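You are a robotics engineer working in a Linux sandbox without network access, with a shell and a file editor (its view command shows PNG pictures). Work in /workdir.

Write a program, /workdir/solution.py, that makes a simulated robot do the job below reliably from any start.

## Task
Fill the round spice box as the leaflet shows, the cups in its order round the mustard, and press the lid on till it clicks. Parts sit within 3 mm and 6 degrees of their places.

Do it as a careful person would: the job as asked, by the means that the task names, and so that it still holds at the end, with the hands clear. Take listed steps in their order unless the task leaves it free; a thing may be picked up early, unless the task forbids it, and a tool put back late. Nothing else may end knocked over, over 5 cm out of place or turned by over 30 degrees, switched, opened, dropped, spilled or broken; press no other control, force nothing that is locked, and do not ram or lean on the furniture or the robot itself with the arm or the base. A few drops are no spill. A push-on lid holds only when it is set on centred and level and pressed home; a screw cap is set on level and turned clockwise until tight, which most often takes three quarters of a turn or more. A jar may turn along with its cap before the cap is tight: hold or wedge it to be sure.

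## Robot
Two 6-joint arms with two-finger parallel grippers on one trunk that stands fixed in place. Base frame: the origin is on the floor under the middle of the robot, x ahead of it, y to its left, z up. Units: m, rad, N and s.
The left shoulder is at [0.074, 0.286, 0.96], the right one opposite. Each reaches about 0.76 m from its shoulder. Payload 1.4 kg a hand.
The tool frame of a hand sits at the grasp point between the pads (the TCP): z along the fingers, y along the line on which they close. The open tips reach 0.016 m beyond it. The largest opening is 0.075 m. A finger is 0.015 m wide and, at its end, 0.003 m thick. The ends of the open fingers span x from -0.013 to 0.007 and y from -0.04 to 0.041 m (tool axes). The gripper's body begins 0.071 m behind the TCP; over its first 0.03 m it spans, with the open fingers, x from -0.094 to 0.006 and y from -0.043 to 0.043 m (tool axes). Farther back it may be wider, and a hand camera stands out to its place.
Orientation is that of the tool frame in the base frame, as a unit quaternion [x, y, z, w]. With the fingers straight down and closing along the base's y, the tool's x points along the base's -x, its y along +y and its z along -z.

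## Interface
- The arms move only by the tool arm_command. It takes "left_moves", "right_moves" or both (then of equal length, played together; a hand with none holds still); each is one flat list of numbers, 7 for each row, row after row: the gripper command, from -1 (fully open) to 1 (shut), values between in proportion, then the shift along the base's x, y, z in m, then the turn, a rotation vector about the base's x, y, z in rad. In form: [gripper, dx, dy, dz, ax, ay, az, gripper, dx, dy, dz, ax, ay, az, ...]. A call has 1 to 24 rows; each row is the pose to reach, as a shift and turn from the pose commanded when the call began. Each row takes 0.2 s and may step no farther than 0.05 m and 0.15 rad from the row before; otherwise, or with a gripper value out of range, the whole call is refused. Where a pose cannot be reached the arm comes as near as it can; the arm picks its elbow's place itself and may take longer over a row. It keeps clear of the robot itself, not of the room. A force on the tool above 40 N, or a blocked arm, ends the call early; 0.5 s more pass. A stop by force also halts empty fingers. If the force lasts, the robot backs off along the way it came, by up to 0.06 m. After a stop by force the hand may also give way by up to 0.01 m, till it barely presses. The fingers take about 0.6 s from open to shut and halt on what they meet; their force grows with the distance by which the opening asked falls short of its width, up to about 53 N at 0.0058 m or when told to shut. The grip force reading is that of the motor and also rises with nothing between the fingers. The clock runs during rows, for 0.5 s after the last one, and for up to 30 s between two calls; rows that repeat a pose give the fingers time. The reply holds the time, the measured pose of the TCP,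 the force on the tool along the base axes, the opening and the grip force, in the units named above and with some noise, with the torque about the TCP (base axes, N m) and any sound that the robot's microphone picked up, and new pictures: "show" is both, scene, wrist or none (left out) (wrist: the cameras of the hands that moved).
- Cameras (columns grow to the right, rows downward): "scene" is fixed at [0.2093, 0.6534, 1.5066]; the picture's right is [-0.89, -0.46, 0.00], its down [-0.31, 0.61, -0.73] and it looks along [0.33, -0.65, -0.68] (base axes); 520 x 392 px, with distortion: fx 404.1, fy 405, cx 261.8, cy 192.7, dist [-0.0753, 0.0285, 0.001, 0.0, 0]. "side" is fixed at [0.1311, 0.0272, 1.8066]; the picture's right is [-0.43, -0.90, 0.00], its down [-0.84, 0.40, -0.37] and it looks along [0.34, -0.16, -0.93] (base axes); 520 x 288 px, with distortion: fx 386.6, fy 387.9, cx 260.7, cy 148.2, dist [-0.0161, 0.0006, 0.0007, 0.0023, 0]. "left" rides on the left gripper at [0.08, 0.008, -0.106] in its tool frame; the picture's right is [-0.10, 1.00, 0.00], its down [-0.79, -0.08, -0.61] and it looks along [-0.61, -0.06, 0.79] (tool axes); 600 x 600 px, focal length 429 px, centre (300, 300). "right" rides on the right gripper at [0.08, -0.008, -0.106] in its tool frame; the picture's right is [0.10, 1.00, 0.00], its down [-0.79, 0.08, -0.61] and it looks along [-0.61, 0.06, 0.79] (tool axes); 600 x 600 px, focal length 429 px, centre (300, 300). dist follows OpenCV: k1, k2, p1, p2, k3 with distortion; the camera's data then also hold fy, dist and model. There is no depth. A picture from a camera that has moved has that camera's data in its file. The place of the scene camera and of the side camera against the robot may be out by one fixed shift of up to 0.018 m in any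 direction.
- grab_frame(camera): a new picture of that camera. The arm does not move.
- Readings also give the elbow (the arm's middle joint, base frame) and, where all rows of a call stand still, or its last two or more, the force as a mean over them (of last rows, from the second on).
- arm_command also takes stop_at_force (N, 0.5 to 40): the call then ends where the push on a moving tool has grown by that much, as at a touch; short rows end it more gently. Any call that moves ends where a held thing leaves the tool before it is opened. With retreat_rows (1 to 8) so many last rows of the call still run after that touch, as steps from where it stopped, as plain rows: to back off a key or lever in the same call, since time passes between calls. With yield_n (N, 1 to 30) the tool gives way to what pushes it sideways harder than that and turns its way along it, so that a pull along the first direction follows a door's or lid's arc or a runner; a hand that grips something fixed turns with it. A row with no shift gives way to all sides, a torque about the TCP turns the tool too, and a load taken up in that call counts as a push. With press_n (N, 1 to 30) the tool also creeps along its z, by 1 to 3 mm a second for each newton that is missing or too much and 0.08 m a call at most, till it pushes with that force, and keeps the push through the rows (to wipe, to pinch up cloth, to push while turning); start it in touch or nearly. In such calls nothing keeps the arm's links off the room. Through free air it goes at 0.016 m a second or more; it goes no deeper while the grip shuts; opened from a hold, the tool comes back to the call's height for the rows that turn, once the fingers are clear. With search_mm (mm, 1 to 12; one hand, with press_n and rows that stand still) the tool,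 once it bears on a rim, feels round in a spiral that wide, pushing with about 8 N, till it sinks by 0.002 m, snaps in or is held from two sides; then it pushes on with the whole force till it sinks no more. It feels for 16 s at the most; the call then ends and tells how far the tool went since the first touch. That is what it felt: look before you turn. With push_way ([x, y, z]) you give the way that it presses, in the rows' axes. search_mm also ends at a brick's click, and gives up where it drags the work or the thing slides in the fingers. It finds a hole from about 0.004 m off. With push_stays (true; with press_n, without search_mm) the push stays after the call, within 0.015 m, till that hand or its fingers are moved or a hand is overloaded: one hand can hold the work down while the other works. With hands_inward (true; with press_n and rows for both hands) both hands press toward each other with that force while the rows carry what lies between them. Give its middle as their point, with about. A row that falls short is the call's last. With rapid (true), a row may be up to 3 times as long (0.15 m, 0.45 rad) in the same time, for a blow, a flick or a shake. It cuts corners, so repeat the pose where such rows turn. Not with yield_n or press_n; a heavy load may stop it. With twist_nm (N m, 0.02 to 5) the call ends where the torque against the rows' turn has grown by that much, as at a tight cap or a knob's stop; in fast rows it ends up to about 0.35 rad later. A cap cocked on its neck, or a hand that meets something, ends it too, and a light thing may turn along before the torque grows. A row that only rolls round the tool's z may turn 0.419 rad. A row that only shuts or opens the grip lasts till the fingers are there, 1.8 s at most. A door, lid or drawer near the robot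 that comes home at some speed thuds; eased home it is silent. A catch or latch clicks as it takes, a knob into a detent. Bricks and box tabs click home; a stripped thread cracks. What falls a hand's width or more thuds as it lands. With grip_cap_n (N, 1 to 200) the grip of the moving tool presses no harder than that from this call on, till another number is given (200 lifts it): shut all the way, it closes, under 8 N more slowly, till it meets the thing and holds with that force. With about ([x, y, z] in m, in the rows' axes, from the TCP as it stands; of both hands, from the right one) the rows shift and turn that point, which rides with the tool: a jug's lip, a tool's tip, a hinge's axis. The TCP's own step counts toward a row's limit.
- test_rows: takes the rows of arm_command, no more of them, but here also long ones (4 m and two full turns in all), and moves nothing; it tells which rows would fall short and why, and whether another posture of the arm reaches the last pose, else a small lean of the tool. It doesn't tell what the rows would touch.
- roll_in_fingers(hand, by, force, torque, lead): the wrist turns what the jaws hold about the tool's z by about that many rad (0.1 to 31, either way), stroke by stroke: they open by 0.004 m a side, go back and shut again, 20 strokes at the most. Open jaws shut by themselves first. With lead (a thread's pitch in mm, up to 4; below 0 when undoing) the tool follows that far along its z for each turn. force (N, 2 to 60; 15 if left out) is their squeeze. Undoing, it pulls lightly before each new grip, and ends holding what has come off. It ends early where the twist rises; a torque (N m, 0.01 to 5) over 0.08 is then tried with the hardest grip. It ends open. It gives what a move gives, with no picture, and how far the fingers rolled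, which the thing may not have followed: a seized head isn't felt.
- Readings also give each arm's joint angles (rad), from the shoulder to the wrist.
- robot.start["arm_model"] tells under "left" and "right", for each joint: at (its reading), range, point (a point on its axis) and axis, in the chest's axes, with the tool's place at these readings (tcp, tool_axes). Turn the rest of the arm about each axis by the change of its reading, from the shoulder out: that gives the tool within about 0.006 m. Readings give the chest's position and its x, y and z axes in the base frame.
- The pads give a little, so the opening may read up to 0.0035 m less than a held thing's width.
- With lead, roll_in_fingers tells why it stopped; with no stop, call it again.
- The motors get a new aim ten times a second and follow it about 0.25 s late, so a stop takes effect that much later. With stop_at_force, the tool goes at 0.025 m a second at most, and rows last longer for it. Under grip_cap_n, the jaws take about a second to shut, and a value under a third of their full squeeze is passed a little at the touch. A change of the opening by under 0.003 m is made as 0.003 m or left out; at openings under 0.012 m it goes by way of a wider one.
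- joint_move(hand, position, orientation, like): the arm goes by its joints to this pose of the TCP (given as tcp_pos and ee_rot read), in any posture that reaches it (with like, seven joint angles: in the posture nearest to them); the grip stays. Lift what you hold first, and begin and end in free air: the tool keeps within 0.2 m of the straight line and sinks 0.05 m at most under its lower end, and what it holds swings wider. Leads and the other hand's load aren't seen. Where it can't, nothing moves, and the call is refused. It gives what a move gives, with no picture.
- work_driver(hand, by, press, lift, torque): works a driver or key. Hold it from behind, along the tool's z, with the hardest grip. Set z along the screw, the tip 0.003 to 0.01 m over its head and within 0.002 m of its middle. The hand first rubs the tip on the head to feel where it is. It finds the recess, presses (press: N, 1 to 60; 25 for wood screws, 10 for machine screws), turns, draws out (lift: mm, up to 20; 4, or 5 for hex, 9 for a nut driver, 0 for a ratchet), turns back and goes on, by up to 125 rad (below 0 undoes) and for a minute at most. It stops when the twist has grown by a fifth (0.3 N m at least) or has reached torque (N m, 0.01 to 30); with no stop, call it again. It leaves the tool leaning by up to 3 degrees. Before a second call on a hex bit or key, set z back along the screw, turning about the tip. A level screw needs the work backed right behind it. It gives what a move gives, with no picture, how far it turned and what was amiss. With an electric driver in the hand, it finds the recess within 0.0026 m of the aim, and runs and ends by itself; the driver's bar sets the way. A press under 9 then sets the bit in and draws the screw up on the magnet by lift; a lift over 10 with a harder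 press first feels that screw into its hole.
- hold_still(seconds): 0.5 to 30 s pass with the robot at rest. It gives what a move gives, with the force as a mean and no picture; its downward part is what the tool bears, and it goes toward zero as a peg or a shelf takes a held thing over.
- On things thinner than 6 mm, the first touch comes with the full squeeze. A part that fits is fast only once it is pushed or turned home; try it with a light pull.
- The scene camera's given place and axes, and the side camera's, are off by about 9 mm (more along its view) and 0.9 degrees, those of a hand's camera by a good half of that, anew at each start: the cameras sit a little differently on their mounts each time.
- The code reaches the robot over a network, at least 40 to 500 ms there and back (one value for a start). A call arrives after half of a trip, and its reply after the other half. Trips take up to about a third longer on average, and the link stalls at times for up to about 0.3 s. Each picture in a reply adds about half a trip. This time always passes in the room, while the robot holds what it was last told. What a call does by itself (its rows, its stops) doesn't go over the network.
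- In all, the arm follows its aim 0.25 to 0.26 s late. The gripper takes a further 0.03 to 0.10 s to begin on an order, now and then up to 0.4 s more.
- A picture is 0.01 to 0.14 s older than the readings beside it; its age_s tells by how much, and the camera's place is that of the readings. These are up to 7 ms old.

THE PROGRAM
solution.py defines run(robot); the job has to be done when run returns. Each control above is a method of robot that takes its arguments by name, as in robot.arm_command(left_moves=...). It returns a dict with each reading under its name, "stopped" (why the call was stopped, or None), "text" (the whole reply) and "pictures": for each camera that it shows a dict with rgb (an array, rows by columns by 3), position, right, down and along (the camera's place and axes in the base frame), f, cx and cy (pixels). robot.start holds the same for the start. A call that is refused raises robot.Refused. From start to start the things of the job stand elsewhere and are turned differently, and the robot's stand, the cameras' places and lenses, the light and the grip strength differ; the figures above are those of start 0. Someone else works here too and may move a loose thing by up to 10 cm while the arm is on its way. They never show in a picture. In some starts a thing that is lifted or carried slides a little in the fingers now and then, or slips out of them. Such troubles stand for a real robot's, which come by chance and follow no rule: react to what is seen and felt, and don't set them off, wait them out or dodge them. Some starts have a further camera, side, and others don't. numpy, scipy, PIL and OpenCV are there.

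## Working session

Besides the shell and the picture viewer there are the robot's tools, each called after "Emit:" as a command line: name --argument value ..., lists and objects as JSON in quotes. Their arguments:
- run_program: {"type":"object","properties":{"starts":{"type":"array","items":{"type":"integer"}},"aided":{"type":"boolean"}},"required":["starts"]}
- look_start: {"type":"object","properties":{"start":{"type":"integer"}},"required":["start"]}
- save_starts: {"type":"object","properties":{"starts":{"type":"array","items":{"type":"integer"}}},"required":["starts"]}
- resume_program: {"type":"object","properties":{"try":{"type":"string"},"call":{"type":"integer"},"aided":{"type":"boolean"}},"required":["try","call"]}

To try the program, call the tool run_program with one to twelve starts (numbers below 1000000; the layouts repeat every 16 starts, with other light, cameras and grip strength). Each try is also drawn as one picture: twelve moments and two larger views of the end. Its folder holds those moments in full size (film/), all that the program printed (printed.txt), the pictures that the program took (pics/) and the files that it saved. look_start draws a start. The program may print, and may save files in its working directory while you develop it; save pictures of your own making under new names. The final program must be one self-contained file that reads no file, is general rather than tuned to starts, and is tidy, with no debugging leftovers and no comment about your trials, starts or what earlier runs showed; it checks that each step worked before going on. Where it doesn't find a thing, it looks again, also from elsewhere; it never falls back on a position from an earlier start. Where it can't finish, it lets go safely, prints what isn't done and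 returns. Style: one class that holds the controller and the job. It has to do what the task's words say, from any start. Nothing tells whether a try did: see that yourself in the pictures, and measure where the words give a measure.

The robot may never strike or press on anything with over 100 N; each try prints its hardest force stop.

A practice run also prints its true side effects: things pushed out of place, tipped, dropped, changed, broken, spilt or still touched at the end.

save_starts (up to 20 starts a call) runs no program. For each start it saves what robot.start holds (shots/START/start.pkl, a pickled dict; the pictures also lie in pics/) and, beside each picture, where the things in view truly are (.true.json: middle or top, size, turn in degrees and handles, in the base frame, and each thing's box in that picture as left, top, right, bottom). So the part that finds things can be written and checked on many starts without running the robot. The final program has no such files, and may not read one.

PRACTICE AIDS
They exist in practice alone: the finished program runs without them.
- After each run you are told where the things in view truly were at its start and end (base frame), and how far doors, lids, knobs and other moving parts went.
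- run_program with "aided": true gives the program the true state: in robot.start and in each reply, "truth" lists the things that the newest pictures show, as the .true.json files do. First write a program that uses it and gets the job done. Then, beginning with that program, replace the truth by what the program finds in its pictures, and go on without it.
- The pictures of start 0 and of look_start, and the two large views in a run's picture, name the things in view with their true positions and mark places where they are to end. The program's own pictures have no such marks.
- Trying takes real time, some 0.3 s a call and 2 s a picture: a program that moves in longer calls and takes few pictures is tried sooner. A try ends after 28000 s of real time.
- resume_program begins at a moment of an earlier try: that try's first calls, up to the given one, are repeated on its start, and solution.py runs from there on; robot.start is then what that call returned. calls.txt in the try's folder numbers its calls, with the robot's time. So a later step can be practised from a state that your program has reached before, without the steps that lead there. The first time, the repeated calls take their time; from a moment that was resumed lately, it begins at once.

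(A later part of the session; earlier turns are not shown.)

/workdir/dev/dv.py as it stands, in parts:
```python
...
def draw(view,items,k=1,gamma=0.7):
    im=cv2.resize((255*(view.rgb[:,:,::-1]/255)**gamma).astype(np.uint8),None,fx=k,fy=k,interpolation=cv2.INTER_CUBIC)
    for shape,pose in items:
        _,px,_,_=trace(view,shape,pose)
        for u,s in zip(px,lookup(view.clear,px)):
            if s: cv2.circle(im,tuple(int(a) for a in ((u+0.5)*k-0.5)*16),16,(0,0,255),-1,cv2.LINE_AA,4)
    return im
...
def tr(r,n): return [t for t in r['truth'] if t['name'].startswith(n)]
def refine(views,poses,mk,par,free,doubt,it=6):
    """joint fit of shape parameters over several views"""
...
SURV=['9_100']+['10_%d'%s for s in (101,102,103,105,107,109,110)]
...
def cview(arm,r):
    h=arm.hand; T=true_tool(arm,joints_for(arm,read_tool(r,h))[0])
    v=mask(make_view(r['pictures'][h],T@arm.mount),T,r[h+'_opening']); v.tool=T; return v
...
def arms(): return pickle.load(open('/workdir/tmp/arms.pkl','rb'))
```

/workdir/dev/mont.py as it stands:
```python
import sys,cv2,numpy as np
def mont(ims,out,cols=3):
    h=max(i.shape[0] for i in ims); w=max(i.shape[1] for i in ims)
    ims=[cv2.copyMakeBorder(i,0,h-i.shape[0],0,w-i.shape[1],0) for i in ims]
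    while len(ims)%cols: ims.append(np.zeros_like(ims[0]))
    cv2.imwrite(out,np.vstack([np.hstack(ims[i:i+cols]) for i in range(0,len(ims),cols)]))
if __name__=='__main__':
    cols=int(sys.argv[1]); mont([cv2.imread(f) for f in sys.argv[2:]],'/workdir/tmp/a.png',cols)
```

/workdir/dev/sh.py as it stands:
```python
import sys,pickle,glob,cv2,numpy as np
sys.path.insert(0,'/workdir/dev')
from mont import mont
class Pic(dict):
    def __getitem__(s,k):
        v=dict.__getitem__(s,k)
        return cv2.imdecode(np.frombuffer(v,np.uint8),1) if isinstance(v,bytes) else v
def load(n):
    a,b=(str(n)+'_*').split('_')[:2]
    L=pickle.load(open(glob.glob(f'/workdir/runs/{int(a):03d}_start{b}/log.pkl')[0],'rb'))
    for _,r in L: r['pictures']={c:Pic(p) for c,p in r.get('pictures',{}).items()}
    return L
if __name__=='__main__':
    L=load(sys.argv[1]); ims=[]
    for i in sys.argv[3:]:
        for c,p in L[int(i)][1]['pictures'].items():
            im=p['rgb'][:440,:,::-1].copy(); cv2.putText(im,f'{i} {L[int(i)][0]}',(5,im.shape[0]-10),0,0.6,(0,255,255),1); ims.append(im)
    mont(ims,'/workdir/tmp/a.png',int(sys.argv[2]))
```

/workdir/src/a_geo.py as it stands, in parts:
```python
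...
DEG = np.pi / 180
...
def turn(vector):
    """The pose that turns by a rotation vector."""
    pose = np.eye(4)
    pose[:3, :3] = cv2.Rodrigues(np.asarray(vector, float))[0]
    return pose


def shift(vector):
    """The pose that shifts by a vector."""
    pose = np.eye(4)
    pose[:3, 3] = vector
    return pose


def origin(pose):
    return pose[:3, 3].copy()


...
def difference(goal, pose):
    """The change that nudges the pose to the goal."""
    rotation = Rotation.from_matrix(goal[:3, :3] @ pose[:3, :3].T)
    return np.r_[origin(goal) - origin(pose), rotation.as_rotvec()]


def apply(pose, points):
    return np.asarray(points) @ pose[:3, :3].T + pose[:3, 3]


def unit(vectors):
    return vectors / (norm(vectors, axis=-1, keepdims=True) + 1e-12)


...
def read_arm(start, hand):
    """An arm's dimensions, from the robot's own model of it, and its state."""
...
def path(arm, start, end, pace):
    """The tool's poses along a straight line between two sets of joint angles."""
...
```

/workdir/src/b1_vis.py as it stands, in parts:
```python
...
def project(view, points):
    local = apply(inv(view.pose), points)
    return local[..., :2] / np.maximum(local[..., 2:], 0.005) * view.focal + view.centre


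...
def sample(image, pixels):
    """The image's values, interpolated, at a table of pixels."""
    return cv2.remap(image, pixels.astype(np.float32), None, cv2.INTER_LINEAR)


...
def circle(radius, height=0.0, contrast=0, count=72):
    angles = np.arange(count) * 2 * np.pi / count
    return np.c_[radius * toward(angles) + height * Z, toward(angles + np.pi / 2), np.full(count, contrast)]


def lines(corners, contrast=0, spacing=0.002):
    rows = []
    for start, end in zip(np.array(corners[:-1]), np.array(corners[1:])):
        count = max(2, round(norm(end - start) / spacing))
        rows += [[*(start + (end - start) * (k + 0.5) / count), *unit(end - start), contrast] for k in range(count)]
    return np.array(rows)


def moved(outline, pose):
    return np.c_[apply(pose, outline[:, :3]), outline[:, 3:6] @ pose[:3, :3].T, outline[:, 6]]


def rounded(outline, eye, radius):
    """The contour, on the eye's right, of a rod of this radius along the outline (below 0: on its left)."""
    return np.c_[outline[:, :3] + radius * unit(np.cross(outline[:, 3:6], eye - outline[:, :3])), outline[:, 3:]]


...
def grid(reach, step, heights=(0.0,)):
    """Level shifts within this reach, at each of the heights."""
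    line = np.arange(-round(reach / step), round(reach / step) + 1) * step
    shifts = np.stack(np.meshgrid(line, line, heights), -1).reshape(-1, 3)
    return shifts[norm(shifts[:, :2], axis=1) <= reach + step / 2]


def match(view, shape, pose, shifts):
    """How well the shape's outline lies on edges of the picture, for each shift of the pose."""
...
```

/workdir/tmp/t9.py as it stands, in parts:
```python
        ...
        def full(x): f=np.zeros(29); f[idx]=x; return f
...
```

View /workdir/tmp/a.png

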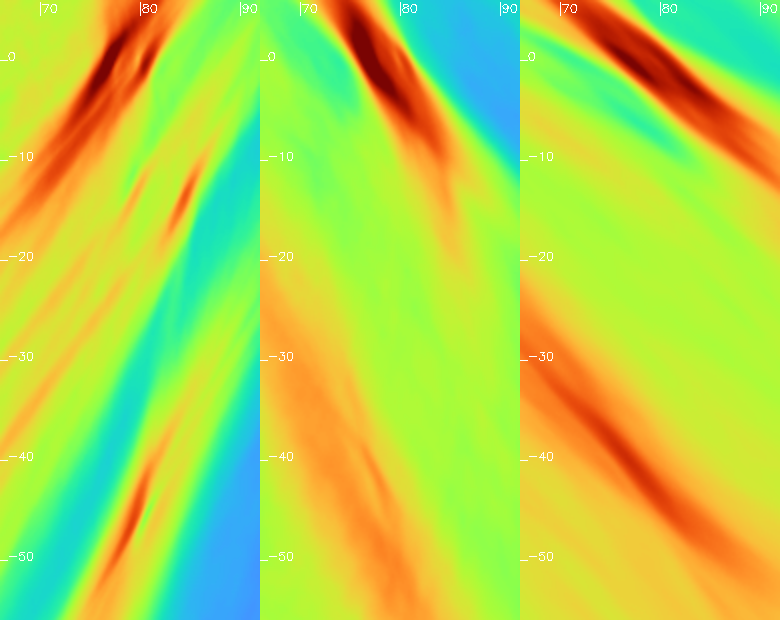

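```bash
cd /workdir; cat > tmp/t14.py <<'E'
import sys,time; sys.path.insert(0,'dev')
from dv import *
arm=arms()['5']; L=load(7); A=arms()
def mk(p):
    def s(eye):
        c=circle(1,0,0,120); fr=np.sum(c[:,:2]*unit(eye[:2]-.08*c[:,:2]),1)
        fl=circle(.077,-.042,0,120)[:,:3]; vis=norm((fl+(eye-fl)*(-fl[:,2:]/(eye[2]-fl[:,2:])))[:,:2],axis=1)<.072
        return np.vstack([circle(p[0],0,-1,120),circle(p[1],p[2],0,120),circle(p[3],p[4],0,120)[fr>-.05],circle(p[5],p[6],0,120)[fr>.15],circle(p[7],p[8],0,120)[fr>.15],circle(p[9],p[10],0,120)[vis]])
    return s
p=[.0775,.081,-.001,.0845,-.0135,.080,-.013,.080,-.046,.077,-.041]
V=[];Ps=[];Tr=[]
def add(arm,r,i):
    v=cview(arm,r); c=np.array(tr(r,'round')[0]['centre'])+0.024*Z
    E=[]
    for t in r['truth']:
        if t['name'].endswith('cup') and norm(np.array(t['centre'])-c)<.07 and t['centre'][2]<.764:
            q=np.array(t['centre'])+.018*Z; f=fit(v,cup_shape,shift(q),[.003]*3+[.005,.005,.001],grid(0.004,0.001))
            if f.support>.6 and f.seen>.9: E.append(origin(f.pose)-q)
    f=fit(v,mk(p),shift(c),[.003]*3+[.008,.008,.001],grid(0.006,0.001,(-.004,-.002,0,.002,.004)))
    V.append(v);Ps.append(f.pose);Tr.append((i,c,np.mean(E,0)*1000 if E else None,f.support))
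for i,(t,r) in enumerate(L):
    if t.split(' ')[0] in('box','done','open') and i!=5: add(arm,r,i)
for n in SURV:
    for t,r in load(n):
        if t=='box': add(A[n],r,n)
p,Ps=refine(V,Ps,mk,p,list(range(1,11)),[.003]*3+[.001,.001,.001])
print(p*1000)
for P_,v,(i,c,e,s) in zip(Ps,V,Tr): print(i,'d %.2f'%norm(origin(v.pose)-c),difference(P_,shift(c))[:5]*1000,e,round(s,2))
mont([draw(V[k],[(mk(p),Ps[k])])[:440] for k in (0,9,17,18,21,30)],'tmp/a.png',3)
E
python3 tmp/t14.py
```

```text
[ 77.5   81.2   -0.29  85.14 -13.9   80.07 -13.76  80.02 -46.26  78.4  -41.69]
3 d 0.27 [ 3.95  2.76 -1.45 11.54  1.8 ] None 0.65
11 d 0.18 [1.87 0.38 0.68 8.16 5.78] None 0.61
35 d 0.13 [-0.93  1.66  2.51  7.39 -4.62] [-1.43 -0.63  3.88] 0.37
37 d 0.16 [-0.24  2.11  1.55  4.29 -5.99] [-0.73 -0.14  3.58] 0.55
61 d 0.09 [-1.91  3.33  1.88  2.07  4.72] None 0.59
63 d 0.12 [-2.18  3.13  0.59  6.    2.16] None 0.57
88 d 0.09 [-0.28  3.34  2.46  3.87  0.29] [-1.17 -0.65  5.09] 0.49
90 d 0.13 [ 1.21  3.8   1.08  5.51 13.97] [-1.28  0.1   5.  ] 0.59
115 d 0.09 [-1.06  4.94  4.15 -1.41 -1.95] None 0.68
117 d 0.12 [ 1.47  3.15  0.6   0.29 -6.26] [-0.5   1.15  4.05] 0.45
141 d 0.17 [-0.61  1.88  2.05 11.7   5.54] [ 1.38 -2.33  4.71] 0.54
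143 d 0.20 [-0.54  2.68  0.85 12.41  4.44] [ 0.84 -1.03  3.86] 0.69
168 d 0.18 [ 1.57  4.27 -0.23 -7.07  4.75] [-1.95 -0.83  3.97] 0.42
170 d 0.20 [ 0.87  3.89  0.35 15.69  2.55] [-1.86 -0.01  2.87] 0.69
195 d 0.18 [ 2.17  0.23  2.31 15.27 -2.26] [-1.36 -0.35  3.51] 0.57
197 d 0.20 [ 2.98  0.4   0.51 13.47 -1.5 ] [-1.29 -0.23  3.09] 0.65
199 d 0.18 [2.82 1.37 1.48 3.99 4.94] [ 0.86 -0.55  5.48] 0.61
9_100 d 0.26 [ 2.57  4.98 -3.48 19.09  1.68] None 0.63
9_100 d 0.17 [ 1.44  3.66 -3.02 17.    1.29] None 0.55
10_101 d 0.29 [ 6.36  5.56 -2.86 17.55  1.06] None 0.7
10_101 d 0.20 [ 6.72  5.59 -1.32 15.01 -4.57] None 0.48
10_102 d 0.27 [ 3.52  6.06 -2.8  12.02  0.6 ] None 0.68
10_102 d 0.18 [ 5.57  6.15 -1.43 15.03 -6.1 ] None 0.64
10_103 d 0.27 [ 2.39  4.38 -4.84  6.14 -2.32] None 0.68
10_103 d 0.18 [ 1.44  3.96 -3.45  4.64 -5.54] None 0.65
10_105 d 0.27 [ 4.68  3.23 -3.68 14.83  4.9 ] None 0.63
10_105 d 0.18 [ 4.27  3.31 -3.12 13.96  6.02] None 0.64
10_107 d 0.30 [-4.06 -1.47 -9.01 13.25 -3.24] None 0.78
10_107 d 0.21 [-1.52 -0.65 -2.53 10.31  2.01] None 0.68
10_109 d 0.28 [ 3.88  6.59 -2.47 14.66 12.3 ] None 0.73
10_109 d 0.19 [ 3.65  5.81 -0.83 14.55  7.42] None 0.66
10_110 d 0.30 [ 2.88  5.72 -5.04 11.11  5.58] None 0.82
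10_110 d 0.21 [ 2.23  4.96 -3.97  8.47  3.04] None 0.72
```

View /workdir/tmp/a.png

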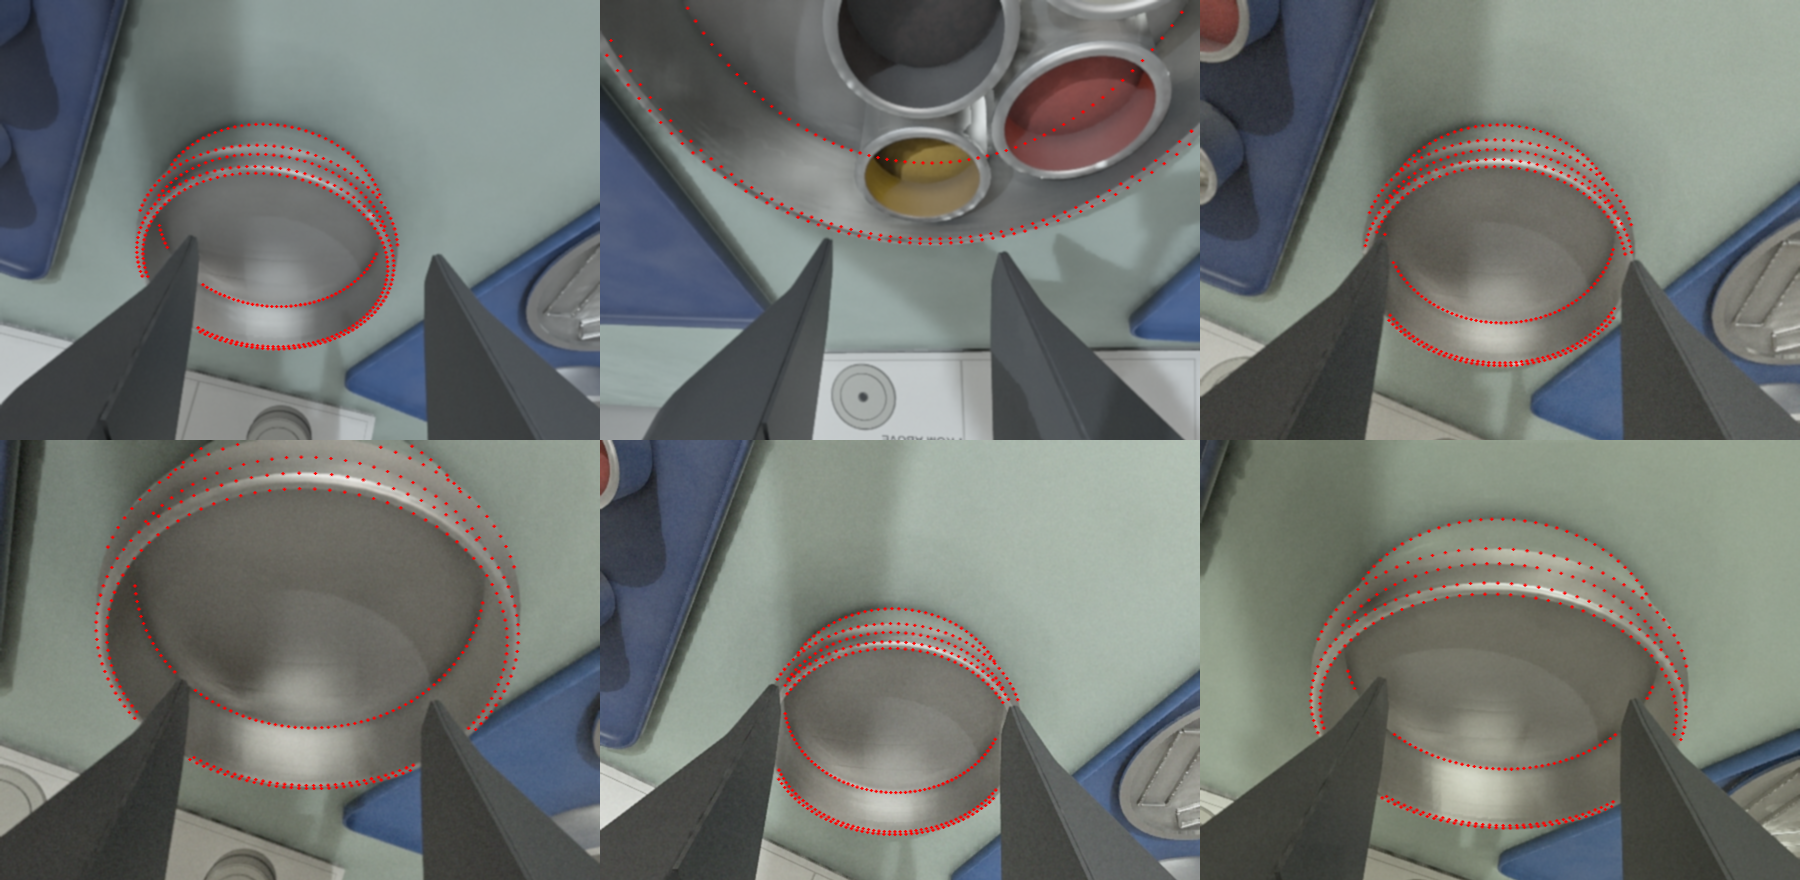

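```bash
cd /workdir; python3 - <<'E'
s=open('tmp/t14.py').read()
s=s.replace("p=[.0775,.081,-.001,.0845,-.0135,.080,-.013,.080,-.046,.077,-.041]","p=[.076,.0796,-.0003,.0835,-.0136,.0785,-.0135,.0785,-.0455,.0768,-.041]")
s=s.replace("list(range(1,11)),[.003]*3+[.001,.001,.001])","[0,1,2,4,5,6,7,8,9,10],[.01]*3+[.02,.02,.001],10)")
s=s.replace("[.003]*3+[.008,.008,.001],grid(0.006,0.001,(-.004,-.002,0,.002,.004))","[.005]*3+[.015,.015,.001],grid(0.008,0.001,(-.004,-.002,0,.002,.004,.006))")
s=s.replace("for P_,v,(i,c,e,s) in zip(Ps,V,Tr): print(i,'d %.2f'%norm(origin(v.pose)-c),difference(P_,shift(c))[:5]*1000,e,round(s,2))","for P_,v,(i,c,e,s) in zip(Ps,V,Tr): print(i,(difference(P_,shift(c))[:5]*1000).round(1),e if e is None else e.round(1))")
open('tmp/t14.py','w').write(s)
E
python3 tmp/t14.py; python3 dev/sh.py 10_103 3 19 20 21 22 15 16; python3 - <<'E'
import sys; sys.path.insert(0,'/workdir/dev')
from sh import *
print([(i,t) for i,(t,r) in enumerate(load('10_103'))][12:])
E
```

```text
[ 75.97  79.61  -0.21  83.5  -13.53  78.52 -13.43  78.43 -45.5   76.95 -41.07]
3 [ 0.4  1.1  2.2 13.   2.7] None
11 [ 0.6 -0.5  3.9 11.2  2.3] None
35 [-1.1  0.   3.6 18.1 -0.1] [-1.4 -0.6  3.9]
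37 [-0.4  0.6  3.1 15.  -1.7] [-0.7 -0.1  3.6]
61 [-0.8 -2.   3.4 29.   5.3] None
63 [-1.7  2.5  2.6  1.9  3. ] None
88 [ 0.8 -0.3  3.5 30.3 12.8] [-1.2 -0.6  5.1]
90 [-0.5  1.4  3.4 19.7  5.1] [-1.3  0.1  5. ]
115 [-1.8  4.2  3.9 -6.3 -6.1] None
117 [ 2.4  1.2  2.9 19.1 18.8] [-0.5  1.2  4. ]
141 [ 0.8 -0.8  3.6 13.1  6.6] [ 1.4 -2.3  4.7]
143 [ 0.8 -0.1  3.2 12.7  4.6] [ 0.8 -1.   3.9]
168 [-1.3  0.6  3.4 16.2  0.8] [-2.  -0.8  4. ]
170 [-0.9  1.1  2.4 16.6  1.8] [-1.9 -0.   2.9]
195 [-1.2 -0.   3.4 15.6 -2.8] [-1.4 -0.3  3.5]
197 [-0.4  0.1  2.5 14.4 -3. ] [-1.3 -0.2  3.1]
199 [1.6 0.4 4.6 8.3 4.2] [ 0.9 -0.6  5.5]
9_100 [-0.2  3.1  0.1 22.4  4.8] None
9_100 [-0.7  2.2 -0.6 17.7 -0.4] None
10_101 [ 3.2  3.3  1.3 18.   0.6] None
10_101 [ 4.3  3.7  1.3 15.4 -6.1] None
10_102 [ 0.5  4.   1.3 12.6 -0.6] None
10_102 [ 3.3  4.5  1.  15.5 -6.8] None
10_103 [-0.6  2.6 -0.8  6.9 -3.6] None
10_103 [-0.8  2.7 -0.9  4.6 -6.2] None
10_105 [ 1.9  1.6  0.2 17.8  7. ] None
10_105 [ 2.1  2.1 -0.4 14.   5.4] None
10_107 [-7.5 -3.9 -4.8 14.  -4.8] None
10_107 [-4.3 -2.5 -0.1 11.2  0.4] None
10_109 [ 1.   3.9  1.6 15.3 11.5] None
10_109 [ 1.5  3.7  1.5 15.5  7.1] None
10_110 [-0.2  2.6 -1.  12.1  4.6] None
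10_110 [-0.1  2.5 -1.5  9.3  2.4] None
[(12, 'cal'), (13, 'box'), (14, 'box'), (15, 'spoon'), (16, 'spoon'), (17, 'sweep'), (18, 'sweep'), (19, 'plate'), (20, 'plate'), (21, 'lid'), (22, 'lid')]
```

View /workdir/tmp/a.png

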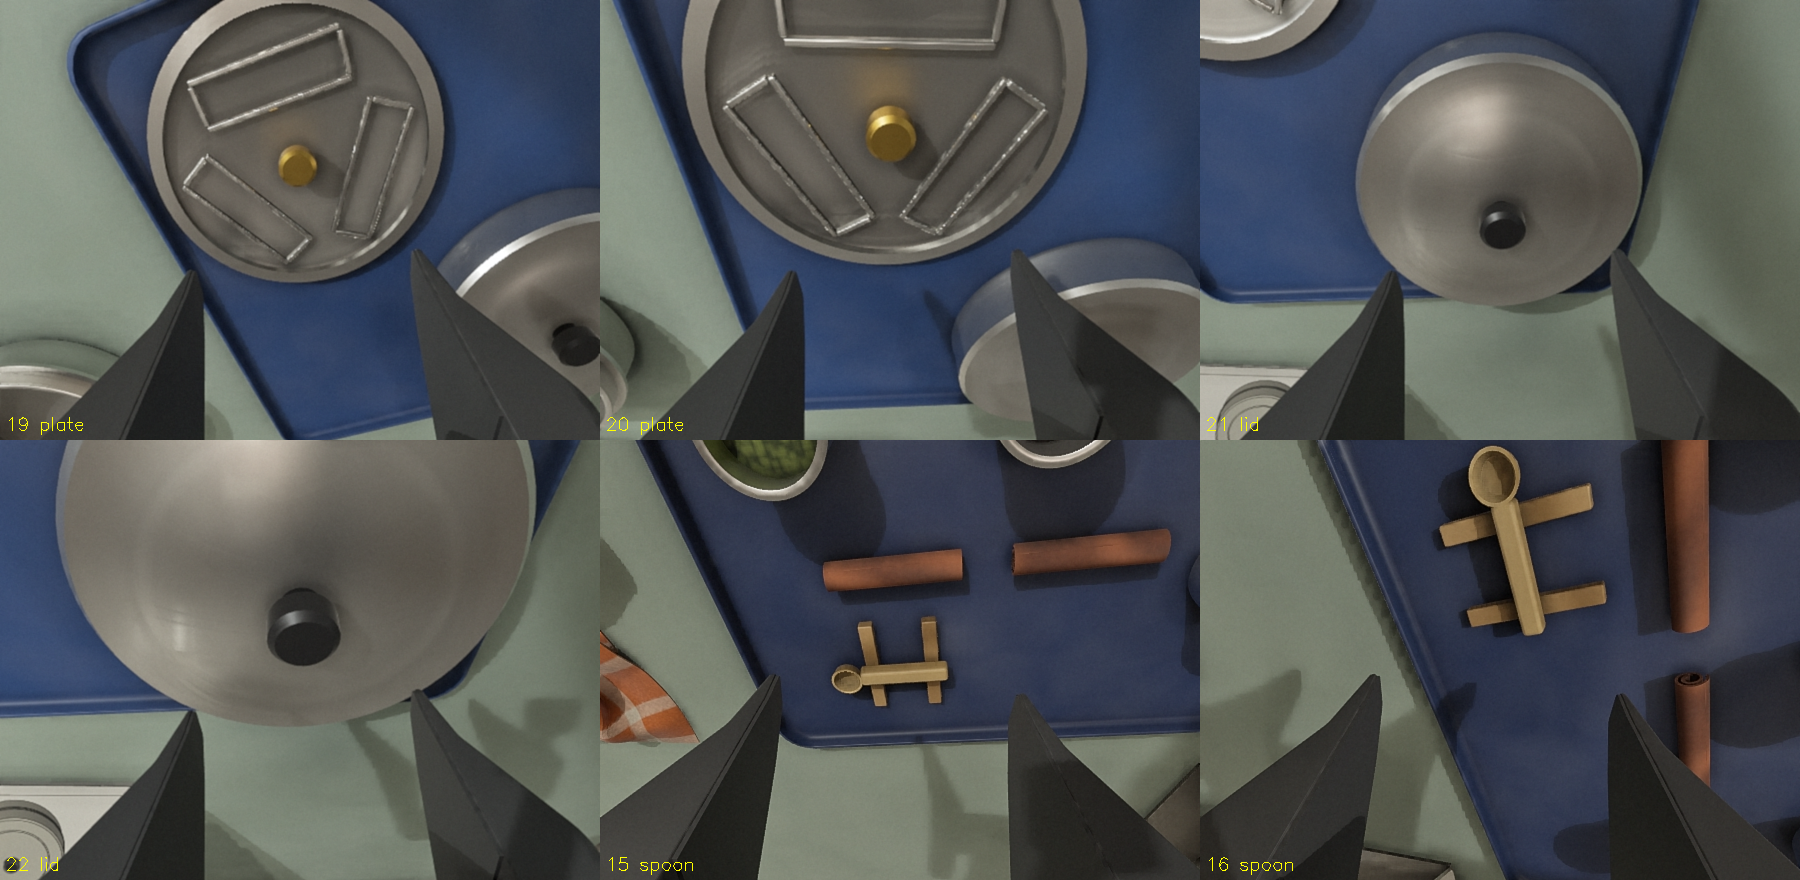

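```bash
cd /workdir
python3 dev/sh.py 8 3 7 15 23 30 45 56 62 95 152
```

```text
(no output)
```

View /workdir/tmp/a.png

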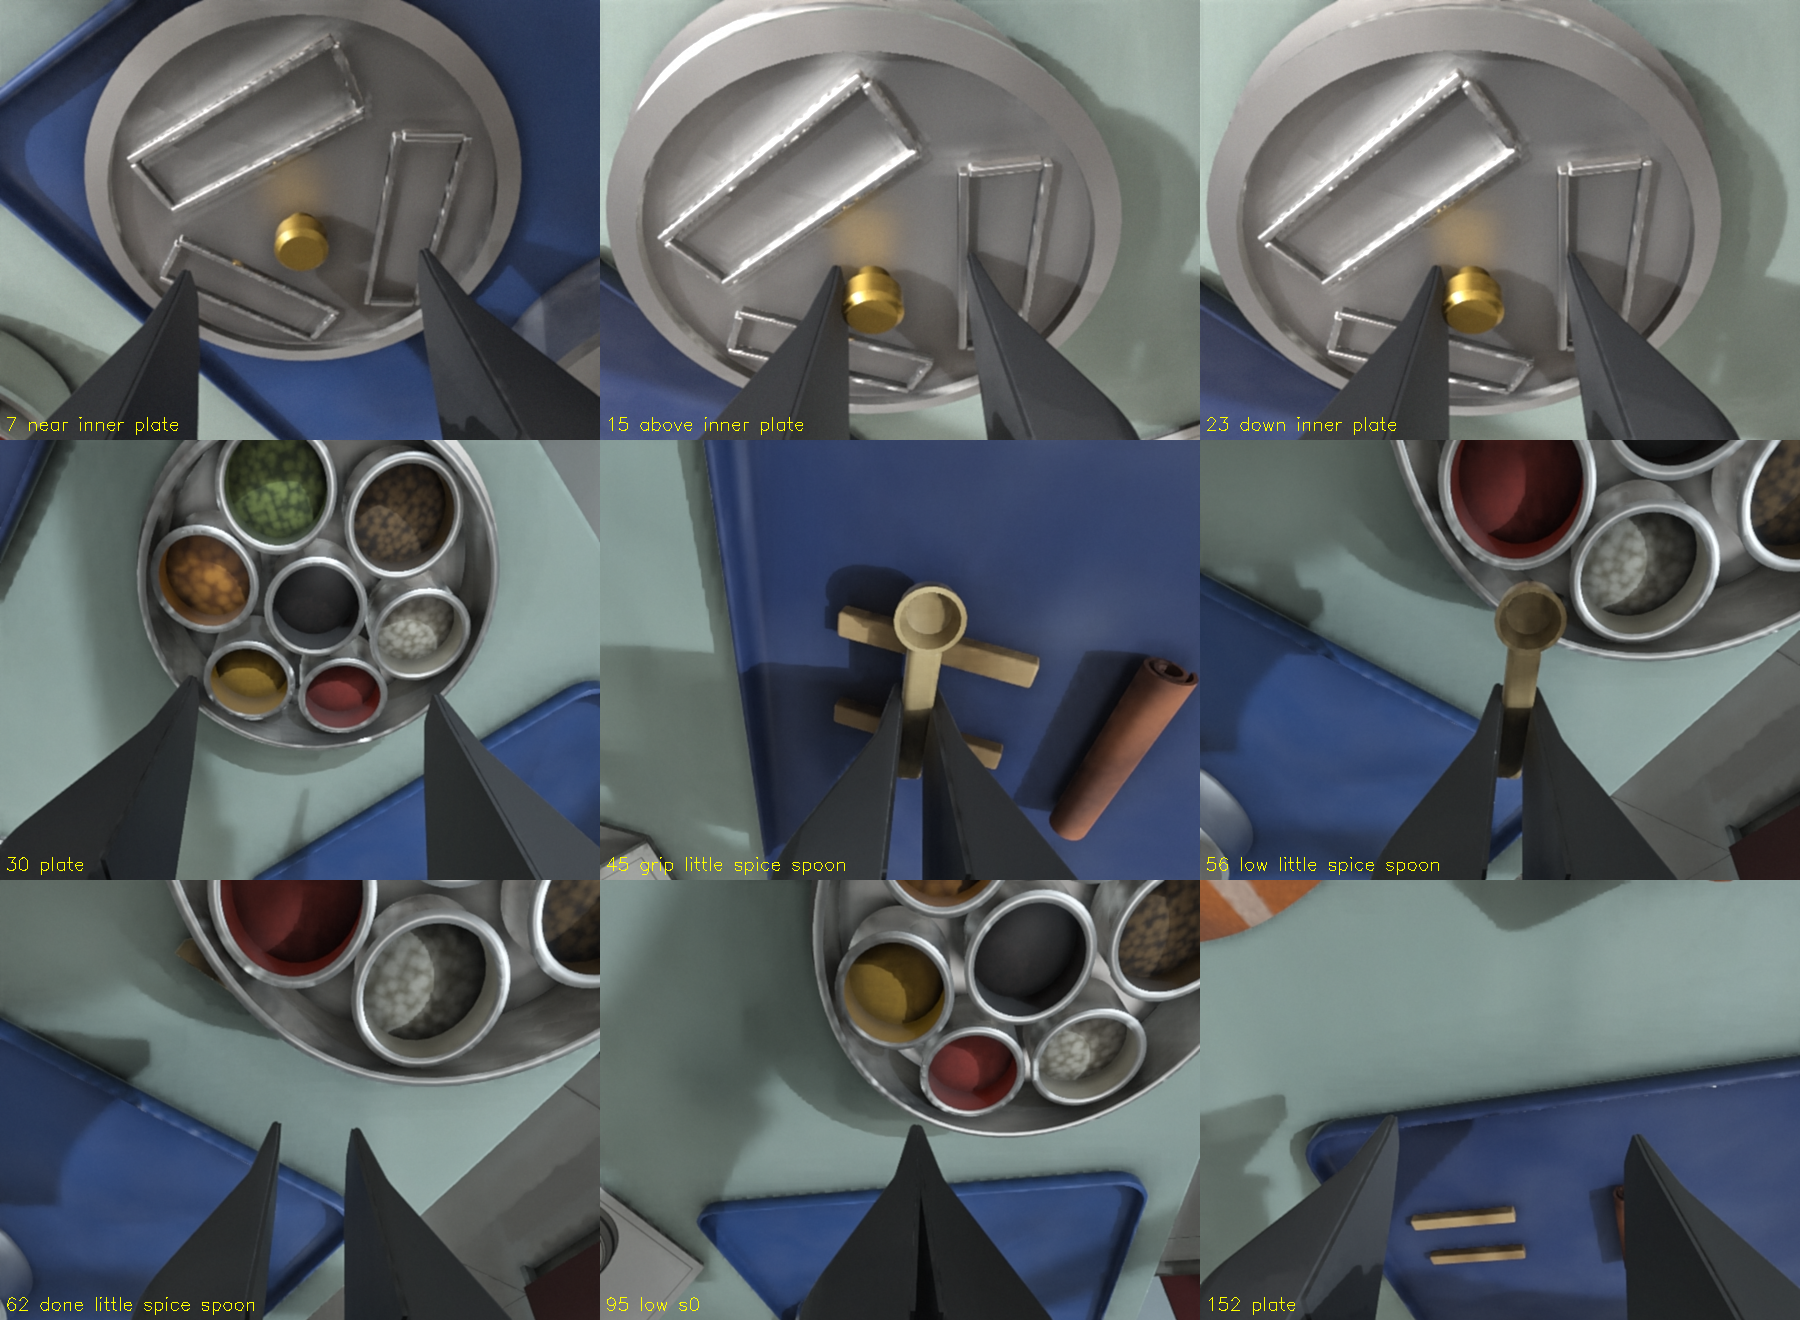

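```bash
cd /workdir; cat > tmp/t15.py <<'E'
import sys,time; sys.path.insert(0,'dev')
from dv import *
D=pickle.load(open('tmp/det.pkl','rb'))
def slot(eye,a,b,l,z,r,k):
    o=moved(lines([(a,-l/2,z),(b,-l/2,z),(b,l/2,z),(a,l/2,z),(a,-l/2,z)],1),turn(Z*k*120*DEG)); o2=o.copy(); o2[:,6]=-1
    return np.vstack([rounded(o,eye,r),rounded(o2,eye,-r)])
def mk(p):
    return lambda eye: np.vstack([circle(.0795,0,0,120),circle(p[0],0,0,120),slot(eye,*p[1:5],p[9],0),slot(eye,*p[5:9],p[9],1),slot(eye,*p[5:9],p[9],2)])
rim=lambda eye: np.vstack([circle(.0795,0,1,120),circle(.072,0,-1,120)])
p=[.072,.029,.055,.079,-.003,.030,.054,.077,-.003,.001]
V=[];Ps=[]
for n in SURV:
    L=load(n); arm=read_arm(L[0][1],'left'); arm.mount=D[n][0]['left']
    for t,r in L:
        if t=='plate':
            v=cview(arm,r); T=tr(r,'inner')[0]; g=shift(np.r_[T['centre'][:2],.752])@turn(Z*(T['yaw']-90)*DEG)
            f=fit(v,rim,g,[.01]*3+[.05,.05,.001],grid(0.02,0.001,np.arange(-.012,.013,.004)),(12,8,5,3,2,2))
            f=fit(v,mk(p),f.pose,[.003]*3+[.02,.02,.05]); V.append(v); Ps.append(f.pose)
p,Ps=refine(V,Ps,mk,p,list(range(10)),[.01]*3+[.02,.02,.02],6); print(p*1000)
pickle.dump(Ps,open('tmp/plates.pkl','wb'))
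for v,P_ in zip(V,Ps): print(np.array([fit(v,mk(p),P_@turn(Z*k*120*DEG),[.003]*3+[.02,.02,.05]).support for k in range(3)]),np.array([match(v,mk(p),P_@turn(Z*k*120*DEG),np.zeros((1,3)))[0] for k in (0,1,2,.5)]))
ims=[]
for k in (1,3,7,9,11,15):
    line=np.arange(-.082,.082,.000275); pl=np.stack(np.meshgrid(line,line,-.003),-1)[:,:,0]
    ims.append(sample(V[k].rgb,project(V[k],apply(Ps[k],pl)))[:,:,::-1].clip(0,255).astype(np.uint8))
mont(ims,'tmp/a.png',3)
E
python3 tmp/t15.py
```

```text
Traceback (most recent call last):
  File "/workdir/tmp/t15.py", line 19, in <module>
    p,Ps=refine(V,Ps,mk,p,list(range(10)),[.01]*3+[.02,.02,.02],6); print(p*1000)
         ~~~~~~^^^^^^^^^^^^^^^^^^^^^^^^^^^^^^^^^^^^^^^^^^^^^^^^^^^
  File "/workdir/dev/dv.py", line 28, in refine
    s=least_squares(f,np.zeros(len(free)+6*len(views)),loss='cauchy',f_scale=0.7,x_scale=1e-3); par[free]+=s.x[:len(free)]
  File "/workdir/dev/dv.py", line 26, in f
    d=x[len(free)+6*j:][:6]; P=apply(nudged(p,d),mk(q)(eye)[:,:3]); out+=[w*((project(v,P)-u)*n).sum(1),d/np.array(doubt)]
                                                                              ~~~~~~~~~~~~^~
ValueError: operands could not be broadcast together with shapes (860,2) (852,2) 
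```

View /workdir/tmp/a.png

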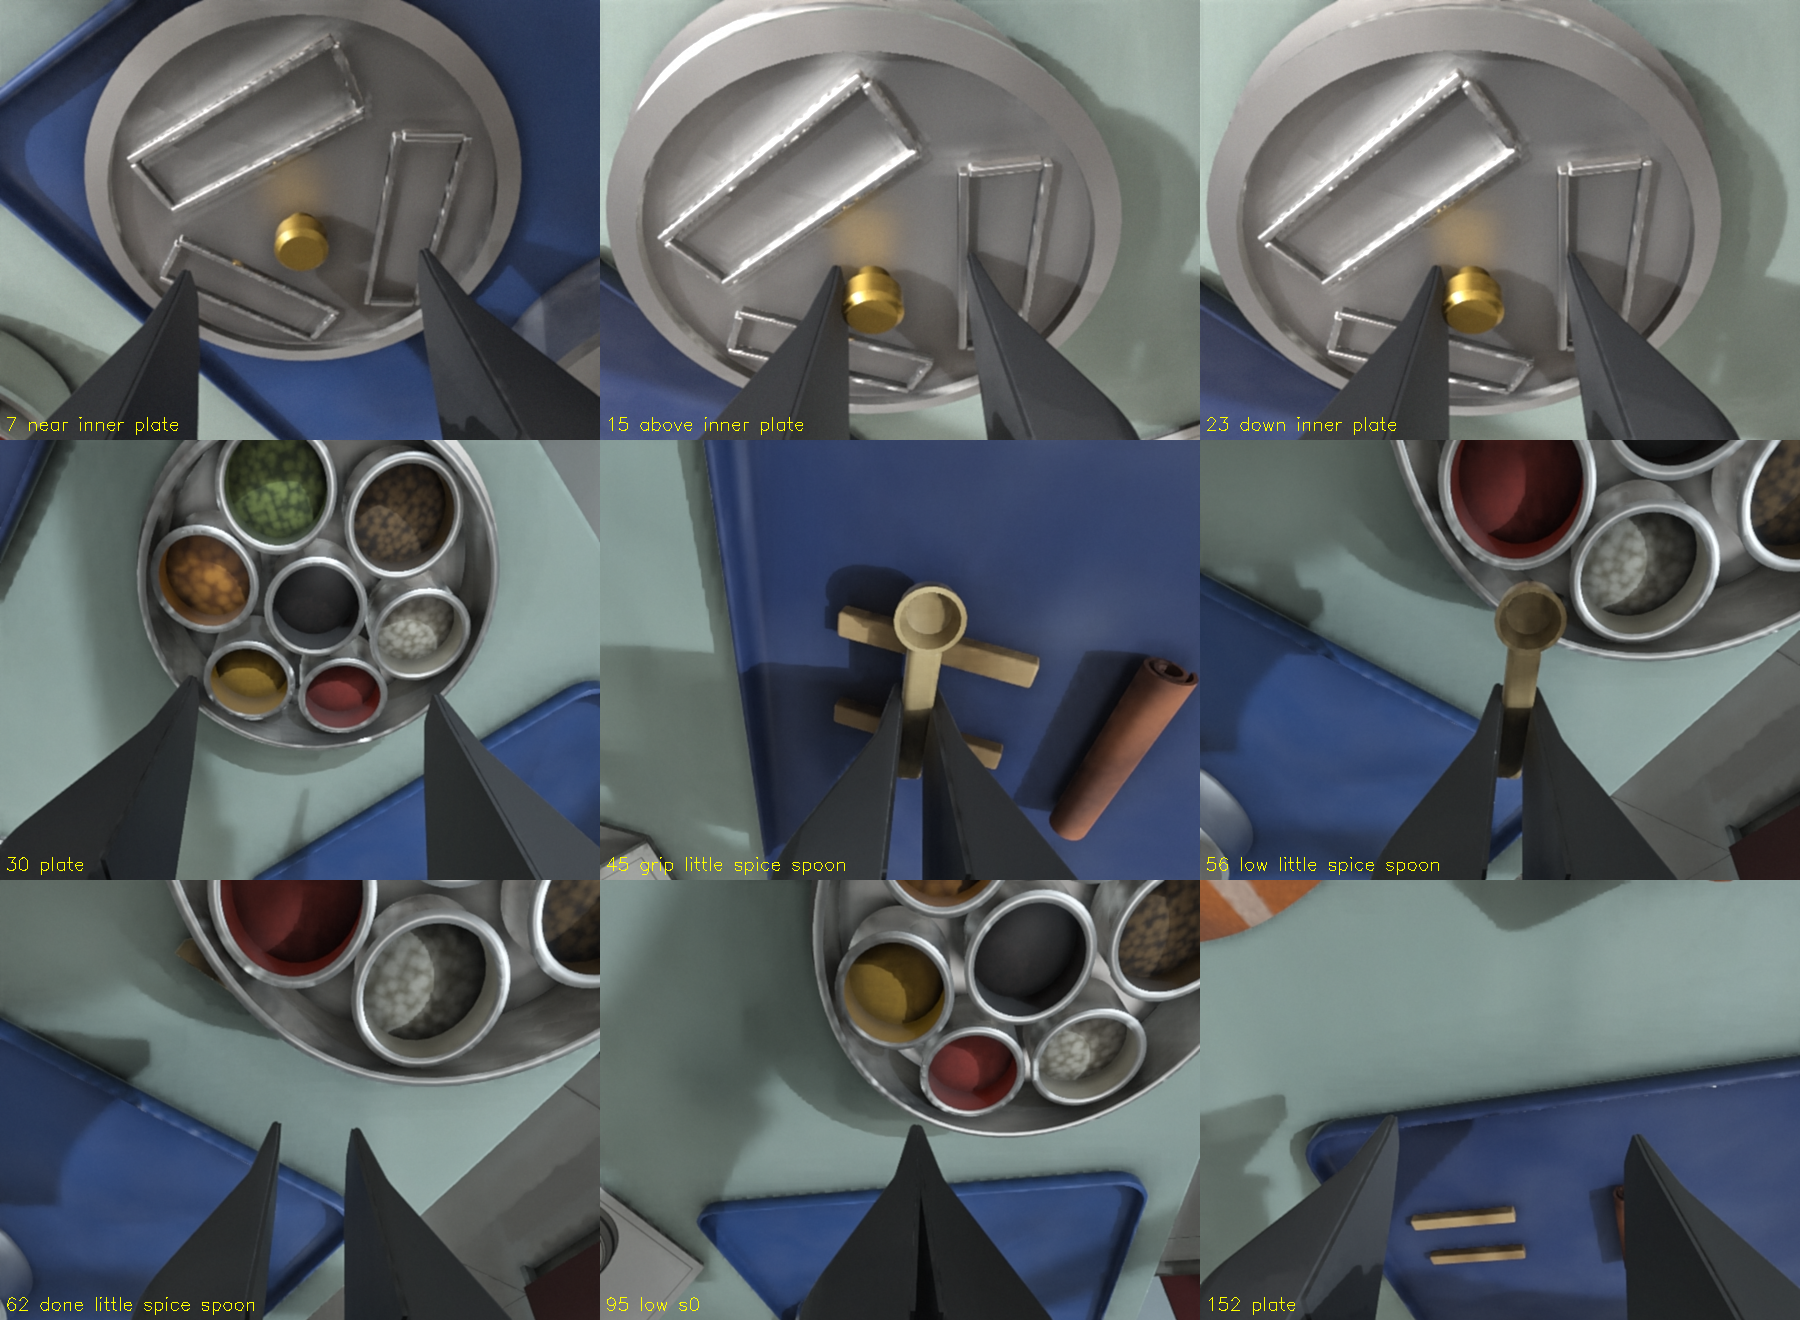

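```bash
cd /workdir; cat >> dev/dv.py <<'E'
def flines(corners,counts,contrast=0):
    c=np.array(corners,float); out=[]
    for a,b,n in zip(c[:-1],c[1:],counts):
        out.append(np.c_[a+(b-a)*((np.arange(n)+.5)/n)[:,None],np.tile(unit(b-a),(n,1)),np.full(n,contrast)])
    return np.vstack(out)
E
sed -i 's/o=moved(lines(\(.*\)\],1),turn/o=moved(flines(\1],(12,36,12,36),1),turn/' tmp/t15.py; sed -i 's/\.000275/.00036/' tmp/t15.py; timeout 550 python3 tmp/t15.py 2>&1 | tail -20
```

```text
[71.78 30.42 53.4  77.07 -2.   30.53 53.55 76.9  -2.43  1.24]
[0.87 0.86 0.86] [0.7  0.7  0.7  0.34]
[0.93 0.92 0.92] [0.73 0.72 0.72 0.31]
[0.81 0.77 0.77] [0.67 0.67 0.67 0.33]
[0.83 0.79 0.79] [0.64 0.63 0.62 0.3 ]
[0.83 0.84 0.84] [0.69 0.68 0.69 0.31]
[0.92 0.91 0.91] [0.71 0.7  0.7  0.33]
[0.81 0.81 0.82] [0.69 0.69 0.69 0.32]
[0.88 0.86 0.86] [0.71 0.7  0.7  0.32]
[0.82 0.8  0.81] [0.69 0.69 0.69 0.32]
[0.85 0.85 0.85] [0.7  0.69 0.69 0.31]
[0.72 0.7  0.71] [0.66 0.66 0.66 0.32]
[0.79 0.76 0.77] [0.65 0.64 0.65 0.3 ]
[0.81 0.8  0.8 ] [0.69 0.68 0.68 0.31]
[0.86 0.85 0.85] [0.64 0.63 0.64 0.3 ]
[0.61 0.61 0.61] [0.56 0.56 0.56 0.29]
[0.63 0.62 0.61] [0.63 0.62 0.62 0.3 ]
```

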